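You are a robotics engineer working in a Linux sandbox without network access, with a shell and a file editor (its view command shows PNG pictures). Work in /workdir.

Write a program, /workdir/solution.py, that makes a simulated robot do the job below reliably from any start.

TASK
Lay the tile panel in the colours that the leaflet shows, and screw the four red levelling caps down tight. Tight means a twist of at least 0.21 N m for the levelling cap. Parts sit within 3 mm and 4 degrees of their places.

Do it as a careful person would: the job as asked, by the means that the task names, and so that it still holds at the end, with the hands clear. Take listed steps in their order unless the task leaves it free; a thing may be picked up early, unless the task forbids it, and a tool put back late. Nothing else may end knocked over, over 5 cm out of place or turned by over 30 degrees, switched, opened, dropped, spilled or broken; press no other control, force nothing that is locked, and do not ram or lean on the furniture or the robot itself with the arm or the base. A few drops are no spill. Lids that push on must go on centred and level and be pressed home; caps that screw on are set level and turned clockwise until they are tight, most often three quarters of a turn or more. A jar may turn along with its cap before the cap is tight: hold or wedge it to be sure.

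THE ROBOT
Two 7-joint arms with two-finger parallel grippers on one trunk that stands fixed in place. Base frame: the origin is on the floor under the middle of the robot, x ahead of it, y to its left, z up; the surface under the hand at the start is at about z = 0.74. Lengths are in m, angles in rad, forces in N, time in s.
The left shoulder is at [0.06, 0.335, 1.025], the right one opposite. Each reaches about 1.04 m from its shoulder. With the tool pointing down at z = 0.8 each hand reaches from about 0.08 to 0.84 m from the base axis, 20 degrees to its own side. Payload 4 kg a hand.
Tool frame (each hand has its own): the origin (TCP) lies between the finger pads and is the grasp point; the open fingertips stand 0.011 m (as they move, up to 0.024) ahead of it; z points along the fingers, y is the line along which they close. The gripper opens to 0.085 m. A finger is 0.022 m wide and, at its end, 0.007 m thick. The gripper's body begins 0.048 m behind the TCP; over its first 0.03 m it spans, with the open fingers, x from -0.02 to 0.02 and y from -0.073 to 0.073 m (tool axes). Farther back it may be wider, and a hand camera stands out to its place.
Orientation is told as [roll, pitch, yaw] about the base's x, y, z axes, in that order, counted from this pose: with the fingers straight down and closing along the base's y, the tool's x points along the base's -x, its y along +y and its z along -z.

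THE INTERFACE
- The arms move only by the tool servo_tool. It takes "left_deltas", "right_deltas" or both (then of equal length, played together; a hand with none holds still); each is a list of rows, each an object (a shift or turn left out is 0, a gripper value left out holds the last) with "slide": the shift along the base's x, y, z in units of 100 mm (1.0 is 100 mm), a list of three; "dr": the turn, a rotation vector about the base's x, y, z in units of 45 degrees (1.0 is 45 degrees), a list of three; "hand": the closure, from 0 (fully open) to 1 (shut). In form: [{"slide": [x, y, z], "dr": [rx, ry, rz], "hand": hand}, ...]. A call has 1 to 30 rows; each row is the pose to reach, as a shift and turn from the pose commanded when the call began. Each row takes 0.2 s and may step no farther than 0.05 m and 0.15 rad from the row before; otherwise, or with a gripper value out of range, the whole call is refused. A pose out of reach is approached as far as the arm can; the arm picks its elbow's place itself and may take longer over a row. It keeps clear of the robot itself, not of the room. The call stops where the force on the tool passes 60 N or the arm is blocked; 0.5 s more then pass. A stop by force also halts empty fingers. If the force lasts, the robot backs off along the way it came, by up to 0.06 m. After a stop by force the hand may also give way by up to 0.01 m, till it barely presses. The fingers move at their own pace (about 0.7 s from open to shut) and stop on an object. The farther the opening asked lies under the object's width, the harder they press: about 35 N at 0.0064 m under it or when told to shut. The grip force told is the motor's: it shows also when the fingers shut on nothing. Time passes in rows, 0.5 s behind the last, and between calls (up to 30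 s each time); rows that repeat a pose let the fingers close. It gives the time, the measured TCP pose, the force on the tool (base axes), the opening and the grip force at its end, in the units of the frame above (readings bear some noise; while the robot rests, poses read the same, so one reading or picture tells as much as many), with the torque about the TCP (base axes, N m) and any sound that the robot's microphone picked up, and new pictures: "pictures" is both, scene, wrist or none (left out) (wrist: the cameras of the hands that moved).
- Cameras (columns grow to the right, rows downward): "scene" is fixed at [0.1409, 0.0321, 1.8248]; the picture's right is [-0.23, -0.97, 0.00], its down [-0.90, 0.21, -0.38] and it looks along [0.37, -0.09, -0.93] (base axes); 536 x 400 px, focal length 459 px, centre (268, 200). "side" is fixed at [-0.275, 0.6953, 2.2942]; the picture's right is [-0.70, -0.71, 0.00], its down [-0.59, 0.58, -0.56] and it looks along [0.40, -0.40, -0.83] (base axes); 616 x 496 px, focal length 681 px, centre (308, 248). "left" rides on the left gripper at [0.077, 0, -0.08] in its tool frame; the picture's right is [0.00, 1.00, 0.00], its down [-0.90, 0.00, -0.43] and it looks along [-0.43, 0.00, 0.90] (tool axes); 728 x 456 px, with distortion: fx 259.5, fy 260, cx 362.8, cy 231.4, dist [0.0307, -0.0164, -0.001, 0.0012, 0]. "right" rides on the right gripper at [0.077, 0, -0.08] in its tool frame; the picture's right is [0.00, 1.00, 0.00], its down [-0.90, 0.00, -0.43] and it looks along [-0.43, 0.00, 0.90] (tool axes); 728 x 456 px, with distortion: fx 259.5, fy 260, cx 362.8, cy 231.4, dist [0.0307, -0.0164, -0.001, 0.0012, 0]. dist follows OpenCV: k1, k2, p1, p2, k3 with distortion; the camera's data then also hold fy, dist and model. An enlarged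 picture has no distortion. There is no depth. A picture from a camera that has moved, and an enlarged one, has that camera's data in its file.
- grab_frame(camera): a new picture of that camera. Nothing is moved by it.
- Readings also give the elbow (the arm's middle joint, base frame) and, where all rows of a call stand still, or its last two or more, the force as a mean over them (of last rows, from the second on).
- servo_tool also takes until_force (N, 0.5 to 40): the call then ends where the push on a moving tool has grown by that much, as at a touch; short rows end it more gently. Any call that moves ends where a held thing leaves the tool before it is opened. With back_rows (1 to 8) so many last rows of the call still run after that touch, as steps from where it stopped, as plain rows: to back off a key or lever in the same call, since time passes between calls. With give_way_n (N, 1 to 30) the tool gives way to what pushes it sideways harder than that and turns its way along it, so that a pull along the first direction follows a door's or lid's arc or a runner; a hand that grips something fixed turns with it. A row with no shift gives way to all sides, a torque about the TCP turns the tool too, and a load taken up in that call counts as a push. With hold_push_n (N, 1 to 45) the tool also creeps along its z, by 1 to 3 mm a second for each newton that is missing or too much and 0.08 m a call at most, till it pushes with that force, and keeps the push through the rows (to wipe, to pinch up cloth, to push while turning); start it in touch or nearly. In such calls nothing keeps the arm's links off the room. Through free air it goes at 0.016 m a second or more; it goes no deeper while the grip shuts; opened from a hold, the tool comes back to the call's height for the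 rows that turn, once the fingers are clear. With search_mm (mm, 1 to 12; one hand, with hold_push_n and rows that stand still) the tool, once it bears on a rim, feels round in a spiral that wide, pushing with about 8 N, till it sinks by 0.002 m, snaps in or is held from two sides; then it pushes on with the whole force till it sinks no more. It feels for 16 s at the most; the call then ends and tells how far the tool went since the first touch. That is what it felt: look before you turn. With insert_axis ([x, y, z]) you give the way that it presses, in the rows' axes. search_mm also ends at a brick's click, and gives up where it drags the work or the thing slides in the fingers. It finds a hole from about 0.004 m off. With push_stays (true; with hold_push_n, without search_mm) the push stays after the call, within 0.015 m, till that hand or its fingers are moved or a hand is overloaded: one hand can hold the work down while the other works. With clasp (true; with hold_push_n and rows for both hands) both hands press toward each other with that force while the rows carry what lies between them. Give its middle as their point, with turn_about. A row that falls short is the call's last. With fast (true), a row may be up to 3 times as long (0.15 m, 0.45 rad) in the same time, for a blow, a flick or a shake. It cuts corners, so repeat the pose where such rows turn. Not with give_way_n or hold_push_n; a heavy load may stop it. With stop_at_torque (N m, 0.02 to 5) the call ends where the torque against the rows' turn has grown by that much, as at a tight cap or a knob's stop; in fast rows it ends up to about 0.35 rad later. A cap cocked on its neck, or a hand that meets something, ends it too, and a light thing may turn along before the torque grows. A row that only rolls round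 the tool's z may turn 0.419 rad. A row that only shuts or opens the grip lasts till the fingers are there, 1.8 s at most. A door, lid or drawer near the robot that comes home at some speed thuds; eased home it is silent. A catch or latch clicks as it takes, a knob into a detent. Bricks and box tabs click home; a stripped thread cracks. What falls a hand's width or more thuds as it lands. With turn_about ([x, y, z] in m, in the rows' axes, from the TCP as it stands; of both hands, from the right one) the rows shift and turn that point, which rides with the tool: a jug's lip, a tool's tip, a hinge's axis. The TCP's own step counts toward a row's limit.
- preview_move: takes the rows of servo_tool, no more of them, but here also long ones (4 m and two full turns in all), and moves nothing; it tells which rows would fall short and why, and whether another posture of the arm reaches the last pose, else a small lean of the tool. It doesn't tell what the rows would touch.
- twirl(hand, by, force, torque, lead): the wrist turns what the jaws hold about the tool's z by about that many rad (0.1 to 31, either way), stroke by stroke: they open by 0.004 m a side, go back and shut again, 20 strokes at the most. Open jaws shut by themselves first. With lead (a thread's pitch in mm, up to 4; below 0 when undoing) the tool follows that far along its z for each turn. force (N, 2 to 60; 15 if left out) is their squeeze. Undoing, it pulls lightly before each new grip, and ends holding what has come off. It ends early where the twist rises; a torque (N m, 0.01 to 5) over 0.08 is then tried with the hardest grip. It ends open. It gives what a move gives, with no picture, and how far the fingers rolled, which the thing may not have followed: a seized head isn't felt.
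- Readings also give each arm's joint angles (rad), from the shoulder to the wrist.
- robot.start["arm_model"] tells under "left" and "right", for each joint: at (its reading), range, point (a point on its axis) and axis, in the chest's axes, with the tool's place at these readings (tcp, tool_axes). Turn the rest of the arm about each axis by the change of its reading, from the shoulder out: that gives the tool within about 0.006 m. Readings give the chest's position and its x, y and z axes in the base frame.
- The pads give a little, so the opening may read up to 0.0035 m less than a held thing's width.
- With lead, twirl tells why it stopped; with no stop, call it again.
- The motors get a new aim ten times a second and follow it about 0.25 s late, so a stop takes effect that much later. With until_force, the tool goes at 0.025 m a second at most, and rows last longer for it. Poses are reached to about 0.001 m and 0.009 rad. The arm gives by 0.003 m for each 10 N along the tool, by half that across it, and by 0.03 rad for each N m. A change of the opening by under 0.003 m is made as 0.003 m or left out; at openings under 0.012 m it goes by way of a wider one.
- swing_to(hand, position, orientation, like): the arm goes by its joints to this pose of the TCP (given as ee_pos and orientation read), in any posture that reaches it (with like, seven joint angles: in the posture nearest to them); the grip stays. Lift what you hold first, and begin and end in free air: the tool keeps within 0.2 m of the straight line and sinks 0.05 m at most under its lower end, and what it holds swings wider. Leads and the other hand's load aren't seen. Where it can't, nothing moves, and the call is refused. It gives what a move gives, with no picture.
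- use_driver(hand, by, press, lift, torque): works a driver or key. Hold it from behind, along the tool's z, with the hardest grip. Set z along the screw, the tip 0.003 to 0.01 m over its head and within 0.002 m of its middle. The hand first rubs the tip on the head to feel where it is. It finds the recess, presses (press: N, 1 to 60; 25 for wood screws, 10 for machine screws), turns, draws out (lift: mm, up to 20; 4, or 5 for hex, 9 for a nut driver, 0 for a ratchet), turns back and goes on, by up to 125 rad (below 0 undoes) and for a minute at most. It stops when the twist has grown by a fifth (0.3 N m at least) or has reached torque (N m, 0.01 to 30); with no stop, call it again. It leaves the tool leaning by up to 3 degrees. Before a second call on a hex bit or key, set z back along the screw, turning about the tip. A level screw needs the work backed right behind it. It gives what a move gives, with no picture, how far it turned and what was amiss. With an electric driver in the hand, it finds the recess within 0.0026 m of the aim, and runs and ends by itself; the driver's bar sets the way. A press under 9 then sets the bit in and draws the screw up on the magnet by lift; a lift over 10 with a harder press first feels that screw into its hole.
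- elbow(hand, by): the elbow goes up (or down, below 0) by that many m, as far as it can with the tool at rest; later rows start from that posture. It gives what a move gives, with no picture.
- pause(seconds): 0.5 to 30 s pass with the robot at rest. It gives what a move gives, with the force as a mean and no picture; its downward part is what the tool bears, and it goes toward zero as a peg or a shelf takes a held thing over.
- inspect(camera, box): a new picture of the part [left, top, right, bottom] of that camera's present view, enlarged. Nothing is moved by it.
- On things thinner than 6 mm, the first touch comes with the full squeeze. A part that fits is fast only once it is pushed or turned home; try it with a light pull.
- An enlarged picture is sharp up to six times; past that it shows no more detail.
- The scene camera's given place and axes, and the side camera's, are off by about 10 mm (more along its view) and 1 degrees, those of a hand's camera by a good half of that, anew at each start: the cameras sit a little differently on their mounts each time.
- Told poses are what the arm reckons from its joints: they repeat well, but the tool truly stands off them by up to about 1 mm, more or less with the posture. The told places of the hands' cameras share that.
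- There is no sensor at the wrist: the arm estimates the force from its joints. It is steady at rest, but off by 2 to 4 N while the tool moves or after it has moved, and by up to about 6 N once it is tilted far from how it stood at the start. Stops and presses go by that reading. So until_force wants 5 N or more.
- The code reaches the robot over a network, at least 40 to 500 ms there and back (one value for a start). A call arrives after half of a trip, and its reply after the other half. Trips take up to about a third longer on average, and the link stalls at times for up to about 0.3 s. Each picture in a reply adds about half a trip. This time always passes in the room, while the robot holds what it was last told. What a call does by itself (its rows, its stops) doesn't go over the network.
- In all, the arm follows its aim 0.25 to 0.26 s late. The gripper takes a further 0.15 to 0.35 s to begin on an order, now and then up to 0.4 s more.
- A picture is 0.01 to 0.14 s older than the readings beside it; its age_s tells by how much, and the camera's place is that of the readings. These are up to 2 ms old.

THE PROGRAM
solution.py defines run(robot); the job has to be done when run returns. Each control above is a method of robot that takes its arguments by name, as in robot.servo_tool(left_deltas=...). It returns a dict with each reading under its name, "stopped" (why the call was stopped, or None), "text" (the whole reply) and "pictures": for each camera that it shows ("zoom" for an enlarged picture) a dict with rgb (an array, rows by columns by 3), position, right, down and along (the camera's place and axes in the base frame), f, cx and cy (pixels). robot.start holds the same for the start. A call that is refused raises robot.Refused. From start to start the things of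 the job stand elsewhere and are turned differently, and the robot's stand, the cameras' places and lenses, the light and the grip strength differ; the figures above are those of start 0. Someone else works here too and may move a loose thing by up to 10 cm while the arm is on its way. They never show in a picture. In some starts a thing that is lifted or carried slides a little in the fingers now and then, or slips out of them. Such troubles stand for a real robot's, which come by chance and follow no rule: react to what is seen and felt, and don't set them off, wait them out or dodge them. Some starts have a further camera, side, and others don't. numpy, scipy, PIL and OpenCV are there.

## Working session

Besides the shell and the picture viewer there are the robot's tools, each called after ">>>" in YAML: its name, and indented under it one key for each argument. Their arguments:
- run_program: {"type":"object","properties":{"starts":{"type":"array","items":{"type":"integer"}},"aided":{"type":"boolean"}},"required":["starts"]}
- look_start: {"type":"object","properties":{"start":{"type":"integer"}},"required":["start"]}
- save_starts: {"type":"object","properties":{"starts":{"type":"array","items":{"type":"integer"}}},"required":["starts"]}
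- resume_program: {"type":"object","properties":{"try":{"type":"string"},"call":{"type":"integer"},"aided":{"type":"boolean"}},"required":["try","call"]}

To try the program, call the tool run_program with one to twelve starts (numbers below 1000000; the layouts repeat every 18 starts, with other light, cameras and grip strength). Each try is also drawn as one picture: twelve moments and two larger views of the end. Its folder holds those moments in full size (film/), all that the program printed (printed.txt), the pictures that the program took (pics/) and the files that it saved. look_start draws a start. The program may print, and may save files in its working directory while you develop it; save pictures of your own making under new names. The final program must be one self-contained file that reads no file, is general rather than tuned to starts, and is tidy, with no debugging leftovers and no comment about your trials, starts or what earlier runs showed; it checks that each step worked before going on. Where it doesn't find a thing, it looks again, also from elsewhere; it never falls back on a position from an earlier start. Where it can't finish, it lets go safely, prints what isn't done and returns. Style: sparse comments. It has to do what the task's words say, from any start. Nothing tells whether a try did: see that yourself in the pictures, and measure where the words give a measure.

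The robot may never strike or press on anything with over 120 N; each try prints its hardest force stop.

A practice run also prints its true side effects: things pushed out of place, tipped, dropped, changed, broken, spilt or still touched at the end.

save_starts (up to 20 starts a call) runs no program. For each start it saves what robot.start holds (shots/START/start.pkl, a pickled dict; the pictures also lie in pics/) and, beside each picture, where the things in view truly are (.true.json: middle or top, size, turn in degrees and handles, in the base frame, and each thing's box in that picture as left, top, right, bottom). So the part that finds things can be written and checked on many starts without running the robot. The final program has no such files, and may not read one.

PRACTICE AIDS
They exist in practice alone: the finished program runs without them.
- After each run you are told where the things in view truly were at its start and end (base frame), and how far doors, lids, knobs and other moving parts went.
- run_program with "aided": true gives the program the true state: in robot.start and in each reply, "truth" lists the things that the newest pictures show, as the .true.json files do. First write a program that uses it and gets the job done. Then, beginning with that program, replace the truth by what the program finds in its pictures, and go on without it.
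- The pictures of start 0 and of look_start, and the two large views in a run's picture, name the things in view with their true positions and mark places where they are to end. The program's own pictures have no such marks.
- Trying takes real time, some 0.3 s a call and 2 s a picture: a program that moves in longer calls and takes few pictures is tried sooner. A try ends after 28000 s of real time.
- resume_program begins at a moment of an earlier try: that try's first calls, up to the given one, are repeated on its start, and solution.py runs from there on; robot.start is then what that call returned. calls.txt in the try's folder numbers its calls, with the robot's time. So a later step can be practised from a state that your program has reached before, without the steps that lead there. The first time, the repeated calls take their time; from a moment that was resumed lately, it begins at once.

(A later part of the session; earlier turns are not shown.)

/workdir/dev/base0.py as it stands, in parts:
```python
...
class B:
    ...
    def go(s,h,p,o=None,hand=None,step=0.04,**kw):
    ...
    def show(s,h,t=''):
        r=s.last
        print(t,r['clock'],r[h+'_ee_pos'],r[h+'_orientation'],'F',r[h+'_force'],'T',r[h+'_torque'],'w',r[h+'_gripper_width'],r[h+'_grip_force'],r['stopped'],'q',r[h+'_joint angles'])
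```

>>> run_program:
  starts: [0]
  aided: true

```text
start 0: the program ran to its end; ended at 72 s after 51 calls; force stops 0; side effects: none; picture: runs/005_start0/film.png
truly, at the start (base frame, m): tile backer board middle [0.535, 0.013, 0.763], turned -89.0 degrees; green wall tile middle [0.514, 0.335, 0.755], turned -97.0 degrees; white wall tile middle [0.656, 0.317, 0.755], turned -97.0 degrees; white half tile middle [0.51, -0.398, 0.755], turned -85.0 degrees; yellow wall tile middle [0.429, -0.405, 0.755], turned 104.0 degrees; green half tile middle [0.479, -0.273, 0.755], turned 7.0 degrees; white wall tile middle [0.421, 0.418, 0.755], turned -144.0 degrees; green wall tile middle [0.585, 0.326, 0.755], turned -97.0 degrees; blue border tile middle [0.566, -0.345, 0.755], turned -85.0 degrees; blue border tile middle [0.613, -0.341, 0.755], turned -85.0 degrees; levelling cap middle [0.671, -0.252, 0.761], turned 24.0 degrees; levelling cap middle [0.666, -0.312, 0.761], turned -85.0 degrees; levelling cap middle [0.671, -0.36, 0.761], turned -85.0 degrees; levelling cap middle [0.675, -0.408, 0.761], turned -85.0 degrees; small tile board middle [0.549, -0.347, 0.744], turned -85.0 degrees; long tile board middle [0.549, 0.33, 0.744], turned -97.0 degrees
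truly, at the end (base frame, m): tile backer board middle [0.509, 0.013, 0.763], turned -89.0 degrees; green wall tile middle [0.514, 0.335, 0.755], turned -97.0 degrees; white wall tile middle [0.656, 0.317, 0.755], turned -97.0 degrees; white half tile middle [0.51, -0.398, 0.755], turned -85.0 degrees; yellow wall tile middle [0.429, -0.405, 0.755], turned 104.0 degrees; green half tile middle [0.479, -0.273, 0.755], turned 7.0 degrees; white wall tile middle [0.421, 0.418, 0.755], turned -144.0 degrees; green wall tile middle [0.585, 0.326, 0.755], turned -97.0 degrees; blue border tile middle [0.566, -0.345, 0.755], turned -85.0 degrees; blue border tile middle [0.613, -0.341, 0.755], turned -85.0 degrees; levelling cap middle [0.671, -0.252, 0.761], turned 24.0 degrees; levelling cap middle [0.666, -0.312, 0.761], turned -85.0 degrees; levelling cap middle [0.671, -0.36, 0.761], turned -85.0 degrees; levelling cap middle [0.675, -0.408, 0.761], turned -85.0 degrees; tile leaflet middle [0.882, -0.066, 0.873], turned -87.0 degrees; long tile board middle [0.549, 0.33, 0.744], turned -97.0 degrees
.6 [0.5238, 0.0126, 0.7721] [0.0, 0.0, 0.021] F [-0.4, -0.3, 1.5] T [0.08, -0.05, 0.12] w 0.0848 0.0 None q [0.23, 1.101, -0.86, 1.321, 0.86, 1.101, 1.965]
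up 48.6 [0.5237, 0.0131, 0.8298] [0.0, -0.002, 0.021] F [0.6, 0.6, 0.4] T [-0.14, -0.09, -0.08] w 0.0848 0.1 None q [0.223, 1.023, -0.899, 1.283, 0.801, 1.201, 2.004]
pre 51.6 [0.5226, 0.0128, 0.7889] [-0.002, -0.002, 0.021] F [-1.1, -0.5, 0.8] T [0.05, -0.14, -0.05] w 0.03 0.0 None q [0.23, 1.072, -0.862, 1.318, 0.836, 1.122, 1.976]
touch 0.030 53.8 [0.5227, 0.0127, 0.7845] [0.0, -0.002, 0.021] F [-0.4, -0.7, 2.8] T [0.04, -0.17, 0.0] w 0.03 0.1 stopped in row 8 (right hand): the force on the tool changed by as much as was asked; the commanded pose now lies on the row's line, as far along as the tool got q [0.232, 1.079, -0.859, 1.319, 0.84, 1.115, 1.976]

after 54.9 [0.5228, 0.0128, 0.7846] [0.0, -0.002, 0.021] F [-0.4, -0.7, 2.2] T [0.03, -0.18, 0.01] w 0.03 0.1 None q [0.232, 1.079, -0.859, 1.319, 0.84, 1.115, 1.976]
up 55.9 [0.5236, 0.0126, 0.8301] [0.0, -0.002, 0.021] F [-0.7, -0.9, 0.6] T [0.35, -0.14, -0.06] w 0.03 0.1 None q [0.225, 1.018, -0.89, 1.285, 0.791, 1.196, 2.009]
push0 59.7 [0.6695, 0.0168, 0.7764] [0.0, 0.003, 0.023] F [0.4, 0.2, 1.4] T [0.03, -0.11, 0.03] w 0.0 27.8 None q [0.347, 1.332, -0.813, 0.56, 0.794, 1.421, 2.417]
push 122 62.0 [0.6548, 0.015, 0.7746] [0.0, 0.003, 0.023] F [0.3, 1.2, 0.7] T [-0.19, -0.14, -0.12] w 0.0 28.2 None q [0.312, 1.302, -0.845, 0.681, 0.824, 1.375, 2.351]
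push 118 63.0 [0.6538, 0.0152, 0.7742] [0.0, -0.001, 0.021] F [5.4, 2.5, 0.8] T [-0.15, -0.24, -0.1] w 0.0 25.0 None q [0.309, 1.297, -0.843, 0.7, 0.826, 1.363, 2.339]
push 114 64.3 [0.6491, 0.0147, 0.7763] [0.0, -0.005, 0.019] F [6.9, -0.6, 0.2] T [0.13, -0.09, -0.07] w 0.0 24.9 None q [0.302, 1.281, -0.843, 0.737, 0.826, 1.349, 2.318]
push 110 65.7 [0.6441, 0.0155, 0.7762] [0.0, -0.007, 0.019] F [9.1, -0.5, 2.6] T [0.05, 0.0, 0.06] w 0.0 24.7 None q [0.297, 1.271, -0.841, 0.771, 0.827, 1.333, 2.299]
push 106 66.9 [0.6404, 0.0156, 0.7758] [0.0, -0.009, 0.017] F [9.9, -1.0, 1.6] T [0.11, -0.12, 0.08] w 0.0 25.2 None q [0.291, 1.262, -0.841, 0.798, 0.827, 1.319, 2.285]
push 100 68.3 [0.6316, 0.0162, 0.7741] [0.0, -0.005, 0.019] F [8.3, 0.2, 1.8] T [0.02, -0.1, -0.07] w 0.0 25.1 None q [0.286, 1.251, -0.84, 0.841, 0.826, 1.302, 2.262]
push 94 69.4 [0.6277, 0.0156, 0.7743] [0.002, -0.007, 0.019] F [8.0, 0.9, 1.0] T [0.01, -0.05, 0.03] w 0.0 24.2 None q [0.279, 1.241, -0.84, 0.867, 0.826, 1.29, 2.248]
```

```bash
cd /workdir; sed 's/ q \[.*//' $(ls -d runs/* | tail -1)/printed.txt
```

```text
pre 8.8 [0.5227, 0.0135, 0.789] [0.002, 0.002, 0.019] F [1.3, -0.3, 1.0] T [0.07, 0.14, 0.09] w 0.0 28.1 None
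touch 0.000 11.2 [0.5238, 0.0127, 0.7847] [0.0, 0.002, 0.017] F [-0.3, 0.6, 1.2] T [-0.1, -0.07, 0.01] w 0.0 28.0 stopped in row 9 (right hand): the force on the tool changed by as much as was asked; the commanded pose now lies on the row's line, as far along as the tool got

after 12.4 [0.524, 0.0128, 0.7847] [0.002, 0.002, 0.019] F [0.1, 0.8, 0.5] T [-0.09, -0.05, 0.01] w 0.0 28.4 None
up 13.3 [0.5226, 0.0129, 0.8307] [0.002, 0.0, 0.018] F [0.0, 1.4, -0.7] T [-0.34, -0.12, -0.08] w 0.0 28.5 None
pre 16.4 [0.5234, 0.0131, 0.7888] [0.002, 0.002, 0.028] F [-0.3, -0.4, 2.0] T [0.07, -0.09, -0.03] w 0.0199 0.2 None
touch 0.020 18.6 [0.5234, 0.0131, 0.785] [0.0, 0.002, 0.026] F [-0.1, 0.5, 2.6] T [-0.02, -0.06, 0.14] w 0.0199 0.3 stopped in row 9 (right hand): the force on the tool changed by as much as was asked; the commanded pose now lies on the row's line, as far along as the tool got

after 19.8 [0.5235, 0.0131, 0.785] [0.002, 0.002, 0.026] F [0.0, 0.5, 2.0] T [-0.01, -0.06, 0.13] w 0.0199 0.0 None
up 20.8 [0.5236, 0.0131, 0.83] [0.002, 0.0, 0.026] F [-0.3, 0.3, 0.9] T [-0.02, -0.07, 0.07] w 0.0199 0.0 None
pre 24.0 [0.5236, 0.0131, 0.7893] [-0.003, 0.001, 0.021] F [0.7, -1.2, 2.7] T [0.18, 0.09, 0.01] w 0.0448 0.0 None
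touch 0.045 27.0 [0.5232, 0.0131, 0.7828] [-0.003, 0.001, 0.021] F [0.4, -0.3, 2.0] T [0.08, 0.05, -0.03] w 0.0448 0.0 stopped in row 12 (right hand): the force on the tool changed by as much as was asked; the commanded pose now lies on the row's line, as far along as the tool got

after 28.2 [0.5244, 0.0128, 0.7828] [-0.003, 0.001, 0.021] F [0.5, 0.3, 1.9] T [0.04, 0.02, -0.02] w 0.0448 0.1 None
up 29.2 [0.5229, 0.013, 0.8297] [-0.002, 0.001, 0.021] F [0.8, -0.8, 1.0] T [0.22, 0.17, -0.01] w 0.0448 0.0 None
pre 32.2 [0.5229, 0.0127, 0.789] [-0.003, 0.001, 0.021] F [-0.8, -0.4, 2.6] T [0.05, -0.08, -0.1] w 0.0647 0.1 None
touch 0.065 36.1 [0.5236, 0.0132, 0.7787] [-0.002, 0.001, 0.021] F [-0.4, -0.4, 2.9] T [0.05, -0.14, 0.06] w 0.0647 0.1 stopped in row 17 (right hand): the force on the tool changed by as much as was asked; the commanded pose now lies on the row's line, as far along as the tool got

after 37.3 [0.5236, 0.0134, 0.7787] [-0.002, 0.001, 0.021] F [-0.3, -0.2, 2.7] T [0.06, -0.12, 0.07] w 0.0647 0.0 None
up 38.4 [0.5229, 0.0126, 0.8302] [0.0, -0.002, 0.021] F [0.5, 0.0, 0.6] T [-0.08, 0.02, -0.06] w 0.0647 0.0 None
pre 41.5 [0.5227, 0.0129, 0.7884] [0.0, -0.002, 0.021] F [0.5, 0.0, 1.9] T [0.06, 0.07, 0.08] w 0.0848 0.1 None
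touch 0.085 46.4 [0.5238, 0.0126, 0.772] [0.0, 0.0, 0.021] F [-0.4, -0.4, 1.8] T [0.11, -0.05, 0.1] w 0.0848 0.5 stopped in row 22 (right hand): the force on the tool changed by as much as was asked; the commanded pose now lies on the row's line, as far along as the tool got

after 47.6 [0.5238, 0.0126, 0.7721] [0.0, 0.0, 0.021] F [-0.4, -0.3, 1.5] T [0.08, -0.05, 0.12] w 0.0848 0.0 None
up 48.6 [0.5237, 0.0131, 0.8298] [0.0, -0.002, 0.021] F [0.6, 0.6, 0.4] T [-0.14, -0.09, -0.08] w 0.0848 0.1 None
pre 51.6 [0.5226, 0.0128, 0.7889] [-0.002, -0.002, 0.021] F [-1.1, -0.5, 0.8] T [0.05, -0.14, -0.05] w 0.03 0.0 None
touch 0.030 53.8 [0.5227, 0.0127, 0.7845] [0.0, -0.002, 0.021] F [-0.4, -0.7, 2.8] T [0.04, -0.17, 0.0] w 0.03 0.1 stopped in row 8 (right hand): the force on the tool changed by as much as was asked; the commanded pose now lies on the row's line, as far along as the tool got

after 54.9 [0.5228, 0.0128, 0.7846] [0.0, -0.002, 0.021] F [-0.4, -0.7, 2.2] T [0.03, -0.18, 0.01] w 0.03 0.1 None
up 55.9 [0.5236, 0.0126, 0.8301] [0.0, -0.002, 0.021] F [-0.7, -0.9, 0.6] T [0.35, -0.14, -0.06] w 0.03 0.1 None
push0 59.7 [0.6695, 0.0168, 0.7764] [0.0, 0.003, 0.023] F [0.4, 0.2, 1.4] T [0.03, -0.11, 0.03] w 0.0 27.8 None
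push 122 62.0 [0.6548, 0.015, 0.7746] [0.0, 0.003, 0.023] F [0.3, 1.2, 0.7] T [-0.19, -0.14, -0.12] w 0.0 28.2 None
push 118 63.0 [0.6538, 0.0152, 0.7742] [0.0, -0.001, 0.021] F [5.4, 2.5, 0.8] T [-0.15, -0.24, -0.1] w 0.0 25.0 None
push 114 64.3 [0.6491, 0.0147, 0.7763] [0.0, -0.005, 0.019] F [6.9, -0.6, 0.2] T [0.13, -0.09, -0.07] w 0.0 24.9 None
push 110 65.7 [0.6441, 0.0155, 0.7762] [0.0, -0.007, 0.019] F [9.1, -0.5, 2.6] T [0.05, 0.0, 0.06] w 0.0 24.7 None
push 106 66.9 [0.6404, 0.0156, 0.7758] [0.0, -0.009, 0.017] F [9.9, -1.0, 1.6] T [0.11, -0.12, 0.08] w 0.0 25.2 None
push 100 68.3 [0.6316, 0.0162, 0.7741] [0.0, -0.005, 0.019] F [8.3, 0.2, 1.8] T [0.02, -0.1, -0.07] w 0.0 25.1 None
push 94 69.4 [0.6277, 0.0156, 0.7743] [0.002, -0.007, 0.019] F [8.0, 0.9, 1.0] T [0.01, -0.05, 0.03] w 0.0 24.2 None
```

```bash
cd /workdir; cat > dev/e3.py <<'E'
def run(robot):
    b=B(robot)
    b.go('left',[0.45,0.40,1.0],[0,0,0])
    h='right'
    b.go(h,[0.55,-0.05,0.88],[0,0,-1.57])
    def raw(rows,t):
        global cmd
        b.last=robot.servo_tool(right_deltas=[{'slide':[x/100 for x in r]} for r in rows])
        cmd=cmd+np.array(rows[-1])
        print(t,cmd.round(1),'err',(np.array(b.last[h+'_ee_pos'])*1000-cmd).round(1),b.last[h+'_orientation'],b.last[h+'_force'],b.last['clock'])
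    global cmd
    b.last=robot.swing_to(hand=h,position=[0.55,-0.05,0.86],orientation=[0,0,-1.57]);b.show(h)
    cmd=np.array([550,-50,860.])
    for i in range(3): raw([[0,0,0]],'still')
    for i in range(6): raw([[0.4,0,0]],'+x')
    for i in range(6): raw([[-0.4,0,0]],'-x')
    for i in range(4): raw([[0,0.4,0]],'+y')
    for i in range(4): raw([[0,-0.4,0]],'-y')
    for i in range(8): raw([[0,0,-1.5]],'-z')
    for i in range(2): raw([[0,0,0]]*5,'still')
    for i in range(3): raw([[0,0,-10]],'-z')
    for i in range(2): raw([[0,0,0]]*5,'still')
    raw([[0,0,40]],'+z')
    raw([[0,0,0]]*5,'still')
    raw([[0,0,-40]],'-z')
    raw([[0,0,0]]*5,'still')
    raw([[0,0,40]],'+z')
    raw([[0,0,-4*(i+1)] for i in range(10)],'-z')
    raw([[40,0,0],[80,0,0]],'+x')
    for i in range(3): raw([[0,0,0]],'still')
    raw([[-40,0,0],[-80,0,0]],'-x')
    for i in range(3): raw([[0,0,0]],'still')
    b.last=robot.pause(seconds=5);b.show(h)
E
cat dev/base0.py dev/e3.py > solution.py
```

```text
(no output)
```

>>> run_program:
  starts: [0]
  aided: true

```text
start 0: the program ran to its end; ended at 59 s after 56 calls; force stops 0; side effects: none; picture: runs/006_start0/film.png
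truly, at the start (base frame, m): tile backer board middle [0.535, 0.013, 0.763], turned -89.0 degrees; green wall tile middle [0.514, 0.335, 0.755], turned -97.0 degrees; white wall tile middle [0.656, 0.317, 0.755], turned -97.0 degrees; white half tile middle [0.51, -0.398, 0.755], turned -85.0 degrees; yellow wall tile middle [0.429, -0.405, 0.755], turned 104.0 degrees; green half tile middle [0.479, -0.273, 0.755], turned 7.0 degrees; white wall tile middle [0.421, 0.418, 0.755], turned -144.0 degrees; green wall tile middle [0.585, 0.326, 0.755], turned -97.0 degrees; blue border tile middle [0.566, -0.345, 0.755], turned -85.0 degrees; blue border tile middle [0.613, -0.341, 0.755], turned -85.0 degrees; levelling cap middle [0.671, -0.252, 0.761], turned 24.0 degrees; levelling cap middle [0.666, -0.312, 0.761], turned -85.0 degrees; levelling cap middle [0.671, -0.36, 0.761], turned -85.0 degrees; levelling cap middle [0.675, -0.408, 0.761], turned -85.0 degrees; small tile board middle [0.549, -0.347, 0.744], turned -85.0 degrees; long tile board middle [0.549, 0.33, 0.744], turned -97.0 degrees
truly, at the end (base frame, m): tile backer board middle [0.535, 0.013, 0.763], turned -89.0 degrees; green wall tile middle [0.514, 0.335, 0.755], turned -97.0 degrees; white wall tile middle [0.656, 0.317, 0.755], turned -97.0 degrees; white half tile middle [0.51, -0.398, 0.755], turned -85.0 degrees; yellow wall tile middle [0.429, -0.405, 0.755], turned 104.0 degrees; green half tile middle [0.479, -0.273, 0.755], turned 7.0 degrees; white wall tile middle [0.421, 0.418, 0.755], turned -144.0 degrees; green wall tile middle [0.585, 0.326, 0.755], turned -97.0 degrees; blue border tile middle [0.566, -0.345, 0.755], turned -85.0 degrees; blue border tile middle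 [0.613, -0.341, 0.755], turned -85.0 degrees; levelling cap middle [0.671, -0.252, 0.761], turned 24.0 degrees; levelling cap middle [0.666, -0.312, 0.761], turned -85.0 degrees; levelling cap middle [0.671, -0.36, 0.761], turned -85.0 degrees; levelling cap middle [0.675, -0.408, 0.761], turned -85.0 degrees; long tile board middle [0.549, 0.33, 0.744], turned -97.0 degrees; small tile board middle [0.549, -0.347, 0.744], turned -85.0 degrees
.4, 1.5] 25.5
-z [550.  -50.  855.5] err [ 0.  -0.6 -0.1] [0.004, 0.0, -1.567] [2.0, -0.6, 1.5] 26.3
-z [550. -50. 854.] err [ 0.  -0.3 -0.2] [0.004, 0.0, -1.565] [1.0, -0.5, 1.4] 27.0
-z [550.  -50.  852.5] err [ 0.  -0.4  0.1] [0.002, 0.0, -1.565] [0.4, -0.8, 1.5] 27.8
-z [550. -50. 851.] err [-0.2 -0.2  0.5] [0.002, 0.0, -1.565] [0.7, -0.7, 1.1] 28.6
-z [550.  -50.  849.5] err [ 0.1 -0.3 -0.4] [0.002, 0.0, -1.565] [0.8, -0.6, 2.4] 29.4
-z [550. -50. 848.] err [ 0.  -0.3  0.2] [0.004, 0.0, -1.565] [0.4, -0.8, 1.9] 30.1
still [550. -50. 848.] err [ 0.  -0.3  0.3] [0.004, 0.0, -1.565] [0.4, -0.8, 1.9] 31.7
still [550. -50. 848.] err [ 0.  -0.3  0.3] [0.004, 0.0, -1.565] [0.5, -0.8, 1.9] 33.3
-z [550. -50. 838.] err [ 0.1 -0.4  0.1] [0.004, 0.0, -1.565] [-0.2, -0.9, 1.4] 34.1
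-z [550. -50. 828.] err [-0.5  0.3 -0.5] [0.004, 0.0, -1.565] [-0.4, 0.9, 2.9] 34.9
-z [550. -50. 818.] err [-0.6  0.4  0.4] [0.002, 0.0, -1.565] [-0.6, -1.3, 1.8] 35.6
still [550. -50. 818.] err [-0.5  0.1  0.3] [0.004, 0.0, -1.565] [-0.2, -1.2, 1.8] 37.2
still [550. -50. 818.] err [-0.5  0.1  0.3] [0.004, 0.0, -1.565] [-0.2, -1.2, 1.8] 38.8
+z [550. -50. 858.] err [0.3 0.  0.5] [0.005, 0.0, -1.567] [0.1, 0.5, 0.5] 39.6
still [550. -50. 858.] err [ 0.5  0.2 -0.1] [0.004, 0.0, -1.565] [-0.1, 0.9, 0.5] 41.2
-z [550. -50. 818.] err [-0.4  0.2 -0.6] [0.002, 0.0, -1.568] [0.2, -0.3, 0.9] 42.1
still [550. -50. 818.] err [-0.4  0.5 -0.2] [0.003, 0.0, -1.566] [0.4, -0.3, 1.0] 43.7
+z [550. -50. 858.] err [-0.1 -0.2  0.1] [0.003, 0.0, -1.566] [-1.3, -1.4, -0.3] 44.4
-z [550. -50. 818.] err [-0.2  0.3 -0.4] [0.002, 0.0, -1.566] [1.0, -0.4, 2.4] 47.0
+x [630. -50. 818.] err [-0.1 -0.1 -0.1] [-0.002, 0.0, -1.566] [-0.1, -0.6, 1.4] 48.0
still [630. -50. 818.] err [-0.4 -0.4  0.4] [0.003, 0.0, -1.567] [0.7, -1.0, 1.3] 48.8
still [630. -50. 818.] err [-0.4 -0.3  0.5] [0.003, 0.0, -1.565] [0.7, -1.0, 1.3] 49.5
still [630. -50. 818.] err [-0.4 -0.3  0.4] [0.003, 0.0, -1.565] [0.6, -1.0, 1.3] 50.3
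-x [550. -50. 818.] err [-0.1 -0.4  0.5] [0.005, 0.0, -1.567] [-0.8, -0.5, 0.5] 51.5
still [550. -50. 818.] err [-0.1 -0.2  0.1] [0.003, 0.0, -1.567] [-0.9, -0.4, 0.2] 52.2
still [550. -50. 818.] err [-0.1 -0.2  0. ] [0.003, 0.0, -1.567] [-0.9, -0.3, 0.2] 53.0
still [550. -50. 818.] err [-0.1 -0.2  0.1] [0.003, 0.0, -1.567] [-0.9, -0.4, 0.1] 53.8
 59.4 [0.5499, -0.0502, 0.8181] [0.003, 0.0, -1.567] F [-0.9, -0.3, 0.2] T [0.07, -0.12, 0.0] w 0.0851 0.1 None q [0.206, 0.916, -0.604, 1.356, 0.553, 1.037, 0.667]
```

```bash
cd /workdir; sed 's/ q \[.*//' $(ls -d runs/* | tail -1)/printed.txt
```

```text
 6.0 [0.5502, -0.0492, 0.8601] [0.004, 0.0, -1.567] F [-0.7, -0.3, 1.9] T [0.19, -0.23, 0.14] w 0.0851 0.0 None
still [550. -50. 860.] err [0.2 0.5 0.1] [0.004, 0.0, -1.565] [-0.7, -0.4, 1.9] 6.8
still [550. -50. 860.] err [0.3 0.6 0.2] [0.004, 0.0, -1.565] [-0.7, -0.4, 1.9] 7.5
still [550. -50. 860.] err [0.3 0.5 0.1] [0.004, 0.0, -1.565] [-0.7, -0.4, 1.8] 8.3
+x [550.4 -50.  860. ] err [-0.1  0.5  0.1] [0.004, 0.0, -1.565] [-0.7, -0.3, 1.9] 9.1
+x [550.8 -50.  860. ] err [0.5 0.3 0. ] [0.002, 0.0, -1.565] [-0.1, 0.0, 1.4] 9.9
+x [551.2 -50.  860. ] err [0.1 0.4 0. ] [0.004, 0.0, -1.565] [0.0, 0.1, 1.5] 10.7
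+x [551.6 -50.  860. ] err [-0.3  0.4  0.1] [0.004, 0.0, -1.565] [0.0, 0.1, 1.5] 11.4
+x [552. -50. 860.] err [0.  0.  0.3] [0.002, 0.0, -1.565] [-0.1, 0.3, 1.7] 12.2
+x [552.4 -50.  860. ] err [-0.4  0.   0.3] [0.004, 0.0, -1.565] [-0.1, 0.3, 1.7] 13.0
-x [552. -50. 860.] err [0.  0.  0.4] [0.004, 0.0, -1.565] [-0.1, 0.3, 1.7] 13.8
-x [551.6 -50.  860. ] err [0.4 0.  0.3] [0.004, 0.0, -1.565] [-0.1, 0.3, 1.7] 14.6
-x [551.2 -50.  860. ] err [-0.1  0.3  0.5] [0.004, 0.0, -1.565] [0.8, -0.4, 1.3] 15.3
-x [550.8 -50.  860. ] err [0.3 0.3 0.5] [0.004, 0.0, -1.565] [0.7, -0.5, 1.3] 16.1
-x [550.4 -50.  860. ] err [0.  0.6 0.2] [0.004, 0.0, -1.565] [0.1, 0.0, -0.6] 16.9
-x [550. -50. 860.] err [ 0.6  0.3 -0.1] [0.004, 0.0, -1.565] [0.0, 0.0, -0.3] 17.7
+y [550.  -49.6 860. ] err [ 0.6 -0.1  0. ] [0.004, 0.0, -1.565] [0.1, -0.1, -0.3] 18.5
+y [550.  -49.2 860. ] err [-0.5 -0.1  0.2] [0.004, 0.0, -1.565] [0.1, -0.9, 0.4] 19.2
+y [550.  -48.8 860. ] err [-0.3  0.4  0.1] [0.004, 0.0, -1.565] [-0.1, -0.5, 0.6] 20.0
+y [550.  -48.4 860. ] err [-0.3  0.   0.1] [0.004, 0.0, -1.565] [-0.1, -0.5, 0.6] 20.8
-y [550.  -48.8 860. ] err [-0.2  0.4  0.2] [0.004, 0.0, -1.565] [-0.1, -0.5, 0.6] 21.6
-y [550.  -49.2 860. ] err [-0.4 -0.3  0.2] [0.004, 0.0, -1.567] [0.6, 0.1, 0.9] 22.4
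-y [550.  -49.6 860. ] err [-0.5  0.1  0.2] [0.004, 0.0, -1.565] [0.7, 0.1, 0.9] 23.1
-y [550. -50. 860.] err [-0.5  0.5  0.1] [0.004, 0.0, -1.565] [0.6, 0.2, 0.9] 23.9
-z [550.  -50.  858.5] err [-0.1  0.3  0.6] [0.004, 0.0, -1.565] [0.6, -0.8, 1.6] 24.7
-z [550. -50. 857.] err [ 0.  -0.4 -0.6] [0.004, 0.0, -1.567] [1.2, -0.4, 1.5] 25.5
-z [550.  -50.  855.5] err [ 0.  -0.6 -0.1] [0.004, 0.0, -1.567] [2.0, -0.6, 1.5] 26.3
-z [550. -50. 854.] err [ 0.  -0.3 -0.2] [0.004, 0.0, -1.565] [1.0, -0.5, 1.4] 27.0
-z [550.  -50.  852.5] err [ 0.  -0.4  0.1] [0.002, 0.0, -1.565] [0.4, -0.8, 1.5] 27.8
-z [550. -50. 851.] err [-0.2 -0.2  0.5] [0.002, 0.0, -1.565] [0.7, -0.7, 1.1] 28.6
-z [550.  -50.  849.5] err [ 0.1 -0.3 -0.4] [0.002, 0.0, -1.565] [0.8, -0.6, 2.4] 29.4
-z [550. -50. 848.] err [ 0.  -0.3  0.2] [0.004, 0.0, -1.565] [0.4, -0.8, 1.9] 30.1
still [550. -50. 848.] err [ 0.  -0.3  0.3] [0.004, 0.0, -1.565] [0.4, -0.8, 1.9] 31.7
still [550. -50. 848.] err [ 0.  -0.3  0.3] [0.004, 0.0, -1.565] [0.5, -0.8, 1.9] 33.3
-z [550. -50. 838.] err [ 0.1 -0.4  0.1] [0.004, 0.0, -1.565] [-0.2, -0.9, 1.4] 34.1
-z [550. -50. 828.] err [-0.5  0.3 -0.5] [0.004, 0.0, -1.565] [-0.4, 0.9, 2.9] 34.9
-z [550. -50. 818.] err [-0.6  0.4  0.4] [0.002, 0.0, -1.565] [-0.6, -1.3, 1.8] 35.6
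still [550. -50. 818.] err [-0.5  0.1  0.3] [0.004, 0.0, -1.565] [-0.2, -1.2, 1.8] 37.2
still [550. -50. 818.] err [-0.5  0.1  0.3] [0.004, 0.0, -1.565] [-0.2, -1.2, 1.8] 38.8
+z [550. -50. 858.] err [0.3 0.  0.5] [0.005, 0.0, -1.567] [0.1, 0.5, 0.5] 39.6
still [550. -50. 858.] err [ 0.5  0.2 -0.1] [0.004, 0.0, -1.565] [-0.1, 0.9, 0.5] 41.2
-z [550. -50. 818.] err [-0.4  0.2 -0.6] [0.002, 0.0, -1.568] [0.2, -0.3, 0.9] 42.1
still [550. -50. 818.] err [-0.4  0.5 -0.2] [0.003, 0.0, -1.566] [0.4, -0.3, 1.0] 43.7
+z [550. -50. 858.] err [-0.1 -0.2  0.1] [0.003, 0.0, -1.566] [-1.3, -1.4, -0.3] 44.4
-z [550. -50. 818.] err [-0.2  0.3 -0.4] [0.002, 0.0, -1.566] [1.0, -0.4, 2.4] 47.0
+x [630. -50. 818.] err [-0.1 -0.1 -0.1] [-0.002, 0.0, -1.566] [-0.1, -0.6, 1.4] 48.0
still [630. -50. 818.] err [-0.4 -0.4  0.4] [0.003, 0.0, -1.567] [0.7, -1.0, 1.3] 48.8
still [630. -50. 818.] err [-0.4 -0.3  0.5] [0.003, 0.0, -1.565] [0.7, -1.0, 1.3] 49.5
still [630. -50. 818.] err [-0.4 -0.3  0.4] [0.003, 0.0, -1.565] [0.6, -1.0, 1.3] 50.3
-x [550. -50. 818.] err [-0.1 -0.4  0.5] [0.005, 0.0, -1.567] [-0.8, -0.5, 0.5] 51.5
still [550. -50. 818.] err [-0.1 -0.2  0.1] [0.003, 0.0, -1.567] [-0.9, -0.4, 0.2] 52.2
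still [550. -50. 818.] err [-0.1 -0.2  0. ] [0.003, 0.0, -1.567] [-0.9, -0.3, 0.2] 53.0
still [550. -50. 818.] err [-0.1 -0.2  0.1] [0.003, 0.0, -1.567] [-0.9, -0.4, 0.1] 53.8
 59.4 [0.5499, -0.0502, 0.8181] [0.003, 0.0, -1.567] F [-0.9, -0.3, 0.2] T [0.07, -0.12, 0.0] w 0.0851 0.1 None
```

```bash
cd /workdir; ls dev runs; cat > dev/base0.py <<'E'
import numpy as np, pickle, time
from scipy.spatial.transform import Rotation as Rot
R0=np.diag([-1.,1.,-1.])
def rmat(o): return Rot.from_euler('xyz',o).as_matrix()@R0
def pose(r,h): return np.array(r[h+'_ee_pos']),rmat(r[h+'_orientation'])
class B:
    def __init__(s,robot):
        s.r=robot; s.last=robot.start; s.n=0; s.cmd={h:pose(s.last,h) for h in('left','right')}
    def sync(s,h): s.cmd[h]=pose(s.last,h)
    def go(s,h,p,o=None,hand=None,step=0.04,**kw):
        p0,Ra=s.cmd[h]
        Rb=Ra if o is None else rmat(o)
        d=np.array(p)-p0; rv=Rot.from_matrix(Rb@Ra.T).as_rotvec()
        n=max(1,int(np.ceil(max(np.linalg.norm(d)/step,np.linalg.norm(rv)/0.14))))
        rows=[{'slide':list(map(float,d*(i+1)/n*10)),'dr':list(map(float,rv*(i+1)/n/(np.pi/4)))} for i in range(n)]
        if hand is not None:
            for x in rows: x['hand']=hand
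        s.last=s.r.servo_tool(**{h+'_deltas':rows},**kw)
        s.cmd[h]=(np.array(p,float),Rb)
        if s.last['stopped'] or 'hold_push_n' in kw:
            q=pose(s.last,h)[0];t=np.clip((q-p0)@d/max(d@d,1e-12),0,1)
            s.cmd[h]=(p0+t*d,Rot.from_rotvec(rv*t).as_matrix()@Ra) if 'hold_push_n' not in kw else pose(s.last,h)
        return s.last
    def grip(s,h,v,n=1):
        s.last=s.r.servo_tool(**{h+'_deltas':[{'hand':v}]*n}); return s.last
    def snap(s,h,box=None,tag=''):
        r=s.r.grab_frame(camera=h) if box is None else s.r.inspect(camera=h,box=box)
        pic=r['pictures'][h if box is None else 'zoom']
        pickle.dump({'pic':pic,'cam':h,'box':box,'read':{k:v for k,v in s.last.items() if k not in('pictures',)},'truth':r.get('truth')},open(f'p{s.n:03d}_{h}{tag}.pkl','wb'))
        s.n+=1
        return r
    def show(s,h,t=''):
        r=s.last
        print(t,r['clock'],r[h+'_ee_pos'],r[h+'_orientation'],'F',r[h+'_force'],'T',r[h+'_torque'],'w',r[h+'_gripper_width'],r[h+'_grip_force'],r['stopped'],[l for l in r['text'].split('\n') if not l.startswith(('left_','right_','chest','clock'))])
def bp(h,u,v):
    o={'right':(528.05,13.08),'left':(528.72,14.96)}[h];a=np.radians(-88.72);v=v+5.23
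    return np.array([o[0]+u*np.cos(a)-v*np.sin(a),o[1]+u*np.sin(a)+v*np.cos(a)])/1000
E
cat > dev/e4.py <<'E'
def run(robot):
    b=B(robot)
    b.go('left',[0.45,0.40,1.0],[0,0,0])
    for h,c,yaw,(u,v),off in (('left',(0.514,0.335),83,(-72.5,-57.5),0),('left',(0.656,0.317),83,(72.5,-57.5),0),('right',(0.429,-0.405),-76,(0,-7.5),0.017)):
        a=np.radians(yaw);ax=np.array([np.cos(a),np.sin(a)]);g=np.array(c)+off*ax+(np.array([0,0.001]) if h=='left' else 0)
        b.go(h,[*g,0.86],[0,0,a],hand=1-0.058/0.085);b.snap(h)
        b.go(h,[*g,0.80]);b.go(h,[*g,0.761+0.0218-0.005],step=0.01);b.show(h,'down')
        b.grip(h,1-0.037/0.085);b.show(h,'grip')
        b.go(h,[*g,0.84],step=0.02);b.show(h,'lift');b.snap(h)
        a=np.radians(91.28 if h=='left' else -88.72);ax=np.array([np.cos(a),np.sin(a)]);g=bp(h,u,v)+off*ax
        b.go(h,[*g,0.84],[0,0,a]);b.go(h,[*g,0.822]);b.snap(h);b.show(h,'hover')
        b.go(h,[*g,0.800],step=0.004,until_force=6);b.show(h,'low');b.snap(h)
        b.go(h,[*g,0.785],step=0.001,until_force=5);b.show(h,'touch')
        b.grip(h,1-0.049/0.085);b.show(h,'open')
        b.go(h,[*g,0.86]);r=b.snap(h);print([t for t in r['truth'] if 'wall' in t['name'] and abs(t['centre'][1])<0.2])
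        if u>0: b.go(h,[0.45,0.40,1.0],[0,0,0.5])
    h='right';g=np.array([0.666,-0.312])
    b.go(h,[*g,0.86],[0,0,-1.5],hand=1-0.045/0.085);b.snap(h)
    b.go(h,[*g,0.80]);b.go(h,[*g,0.774+0.024-0.012],step=0.01);b.grip(h,1.0);b.show(h,'cap')
    b.go(h,[*g,0.85]);b.snap(h);b.snap(h,[280,190,450,296])
    g=bp(h,0,-32.5);b.go(h,[*g,0.85]);b.go(h,[*g,0.83]);b.snap(h,[280,190,450,296]);b.show(h,'hover')
    b.go(h,[*g,0.805],step=0.001,until_force=5);b.show(h,'touch');b.snap(h,[280,190,450,296])
    print('MARK')
    for k in range(14):
        b.last=robot.twirl(hand=h,by=1.57,force=15,torque=0.08,lead=0.7);b.show(h,'twirl')
        r=robot.grab_frame(camera=h);print([t for t in r['truth'] if 'cap' in t['name'] and abs(t['centre'][1])<0.2])
        if b.last['stopped']: break
    b.snap(h,[280,190,450,296])
E
cat dev/base0.py dev/e4.py > solution.py
```

```text
dev:
ba0.py
base0.py
e1.py
e2.py
e3.py
geo.pkl
geo.py
geo2.pkl
geo2.py
geo3.pkl
geo3.py
geo4.py

runs:
002_start0
004_start0
005_start0
006_start0
```

>>> run_program:
  starts: [0]
  aided: true

```text
start 0: the program ran to its end; ended at 311 s after 92 calls; force stops 0; side effects: none; picture: runs/007_start0/film.png
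truly, at the start (base frame, m): tile backer board middle [0.535, 0.013, 0.763], turned -89.0 degrees; green wall tile middle [0.514, 0.335, 0.755], turned -97.0 degrees; white wall tile middle [0.656, 0.317, 0.755], turned -97.0 degrees; white half tile middle [0.51, -0.398, 0.755], turned -85.0 degrees; yellow wall tile middle [0.429, -0.405, 0.755], turned 104.0 degrees; green half tile middle [0.479, -0.273, 0.755], turned 7.0 degrees; white wall tile middle [0.421, 0.418, 0.755], turned -144.0 degrees; green wall tile middle [0.585, 0.326, 0.755], turned -97.0 degrees; blue border tile middle [0.566, -0.345, 0.755], turned -85.0 degrees; blue border tile middle [0.613, -0.341, 0.755], turned -85.0 degrees; levelling cap middle [0.671, -0.252, 0.761], turned 24.0 degrees; levelling cap middle [0.666, -0.312, 0.761], turned -85.0 degrees; levelling cap middle [0.671, -0.36, 0.761], turned -85.0 degrees; levelling cap middle [0.675, -0.408, 0.761], turned -85.0 degrees; small tile board middle [0.549, -0.347, 0.744], turned -85.0 degrees; long tile board middle [0.549, 0.33, 0.744], turned -97.0 degrees
truly, at the end (base frame, m): tile backer board middle [0.534, 0.013, 0.763], turned -89.0 degrees; green wall tile middle [0.475, 0.085, 0.767], turned -89.0 degrees; white wall tile middle [0.478, -0.06, 0.767], turned -89.0 degrees; white half tile middle [0.51, -0.398, 0.755], turned -85.0 degrees; yellow wall tile middle [0.527, 0.013, 0.767], turned 91.0 degrees; green half tile middle [0.479, -0.273, 0.755], turned 7.0 degrees; white wall tile middle [0.421, 0.418, 0.755], turned -144.0 degrees; green wall tile middle [0.585, 0.326, 0.755], turned -97.0 degrees; blue border tile middle [0.566, -0.345, 0.755], turned -85.0 degrees; blue border tile middle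 [0.613, -0.341, 0.755], turned -85.0 degrees; levelling cap middle [0.671, -0.252, 0.761], turned 24.0 degrees; levelling cap middle [0.501, 0.013, 0.786], turned 101.0 degrees; levelling cap middle [0.671, -0.36, 0.761], turned -85.0 degrees; levelling cap middle [0.675, -0.408, 0.761], turned -85.0 degrees; long tile board middle [0.549, 0.33, 0.744], turned -97.0 degrees; small tile board middle [0.549, -0.347, 0.744], turned -85.0 degrees
w': 100.0, 'tilt': 0, 'foot_top_z': [0.777, 0.802]}]
twirl 185.1 [0.5015, 0.0127, 0.8151] [0.005, 0.002, 1.108] F [-0.1, 1.2, 1.3] T [-0.22, -0.11, -0.12] w 0.0367 0.1 None ['fingers rolled: 1.571', 'strokes: 2']
[{'name': 'levelling cap', 'centre': [0.501, 0.013, 0.789], 'size': [0.033, 0.033, 0.025], 'yaw': 10.0, 'tilt': 0, 'foot_top_z': [0.776, 0.801]}]
twirl 199.7 [0.5013, 0.0123, 0.8148] [0.007, 0.002, 0.587] F [-0.5, 1.3, 1.0] T [-0.14, -0.21, -0.01] w 0.0395 0.0 None ['fingers rolled: 1.571', 'strokes: 2']
[{'name': 'levelling cap', 'centre': [0.501, 0.013, 0.788], 'size': [0.033, 0.033, 0.025], 'yaw': -79.0, 'tilt': 0, 'foot_top_z': [0.776, 0.801]}]
twirl 221.8 [0.5012, 0.0116, 0.8146] [0.009, -0.002, 1.113] F [0.4, 0.5, 1.5] T [-0.11, 0.0, 0.02] w 0.0367 0.1 None ['fingers rolled: 1.571', 'strokes: 2']
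[{'name': 'levelling cap', 'centre': [0.501, 0.013, 0.788], 'size': [0.033, 0.033, 0.025], 'yaw': -169.0, 'tilt': 0, 'foot_top_z': [0.776, 0.801]}]
twirl 236.9 [0.5019, 0.0126, 0.8143] [0.009, 0.001, 0.593] F [-1.6, -0.6, 0.8] T [0.13, -0.24, 0.04] w 0.0395 0.0 None ['fingers rolled: 1.571', 'strokes: 2']
[{'name': 'levelling cap', 'centre': [0.501, 0.013, 0.788], 'size': [0.033, 0.033, 0.025], 'yaw': 101.0, 'tilt': 0, 'foot_top_z': [0.775, 0.8]}]
twirl 258.7 [0.501, 0.0118, 0.8147] [0.004, -0.009, 1.119] F [-1.2, -1.2, 0.9] T [0.21, -0.35, -0.07] w 0.0367 0.1 None ['fingers rolled: 1.571', 'strokes: 2']
[{'name': 'levelling cap', 'centre': [0.501, 0.013, 0.787], 'size': [0.033, 0.033, 0.025], 'yaw': 11.0, 'tilt': 0, 'foot_top_z': [0.775, 0.8]}]
twirl 273.4 [0.5006, 0.0118, 0.8147] [0.005, -0.004, 0.597] F [0.7, -1.5, -0.1] T [0.15, 0.08, -0.05] w 0.0395 0.1 None ['fingers rolled: 1.571', 'strokes: 2']
[{'name': 'levelling cap', 'centre': [0.501, 0.013, 0.787], 'size': [0.033, 0.033, 0.025], 'yaw': -79.0, 'tilt': 0, 'foot_top_z': [0.774, 0.799]}]
twirl 295.8 [0.5015, 0.013, 0.8148] [-0.005, -0.005, 1.12] F [0.1, 0.3, 1.2] T [-0.06, -0.08, 0.11] w 0.0367 0.1 None ['fingers rolled: 1.571', 'strokes: 2']
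[{'name': 'levelling cap', 'centre': [0.501, 0.013, 0.787], 'size': [0.033, 0.033, 0.025], 'yaw': -168.0, 'tilt': 0, 'foot_top_z': [0.774, 0.799]}]
twirl 310.7 [0.5019, 0.013, 0.8149] [-0.007, -0.012, 0.595] F [-1.6, -0.1, 1.1] T [0.02, -0.46, -0.01] w 0.0395 0.1 None ['fingers rolled: 1.571', 'strokes: 2']
[{'name': 'levelling cap', 'centre': [0.501, 0.013, 0.786], 'size': [0.033, 0.033, 0.025], 'yaw': 101.0, 'tilt': 0, 'foot_top_z': [0.774, 0.799]}]
```

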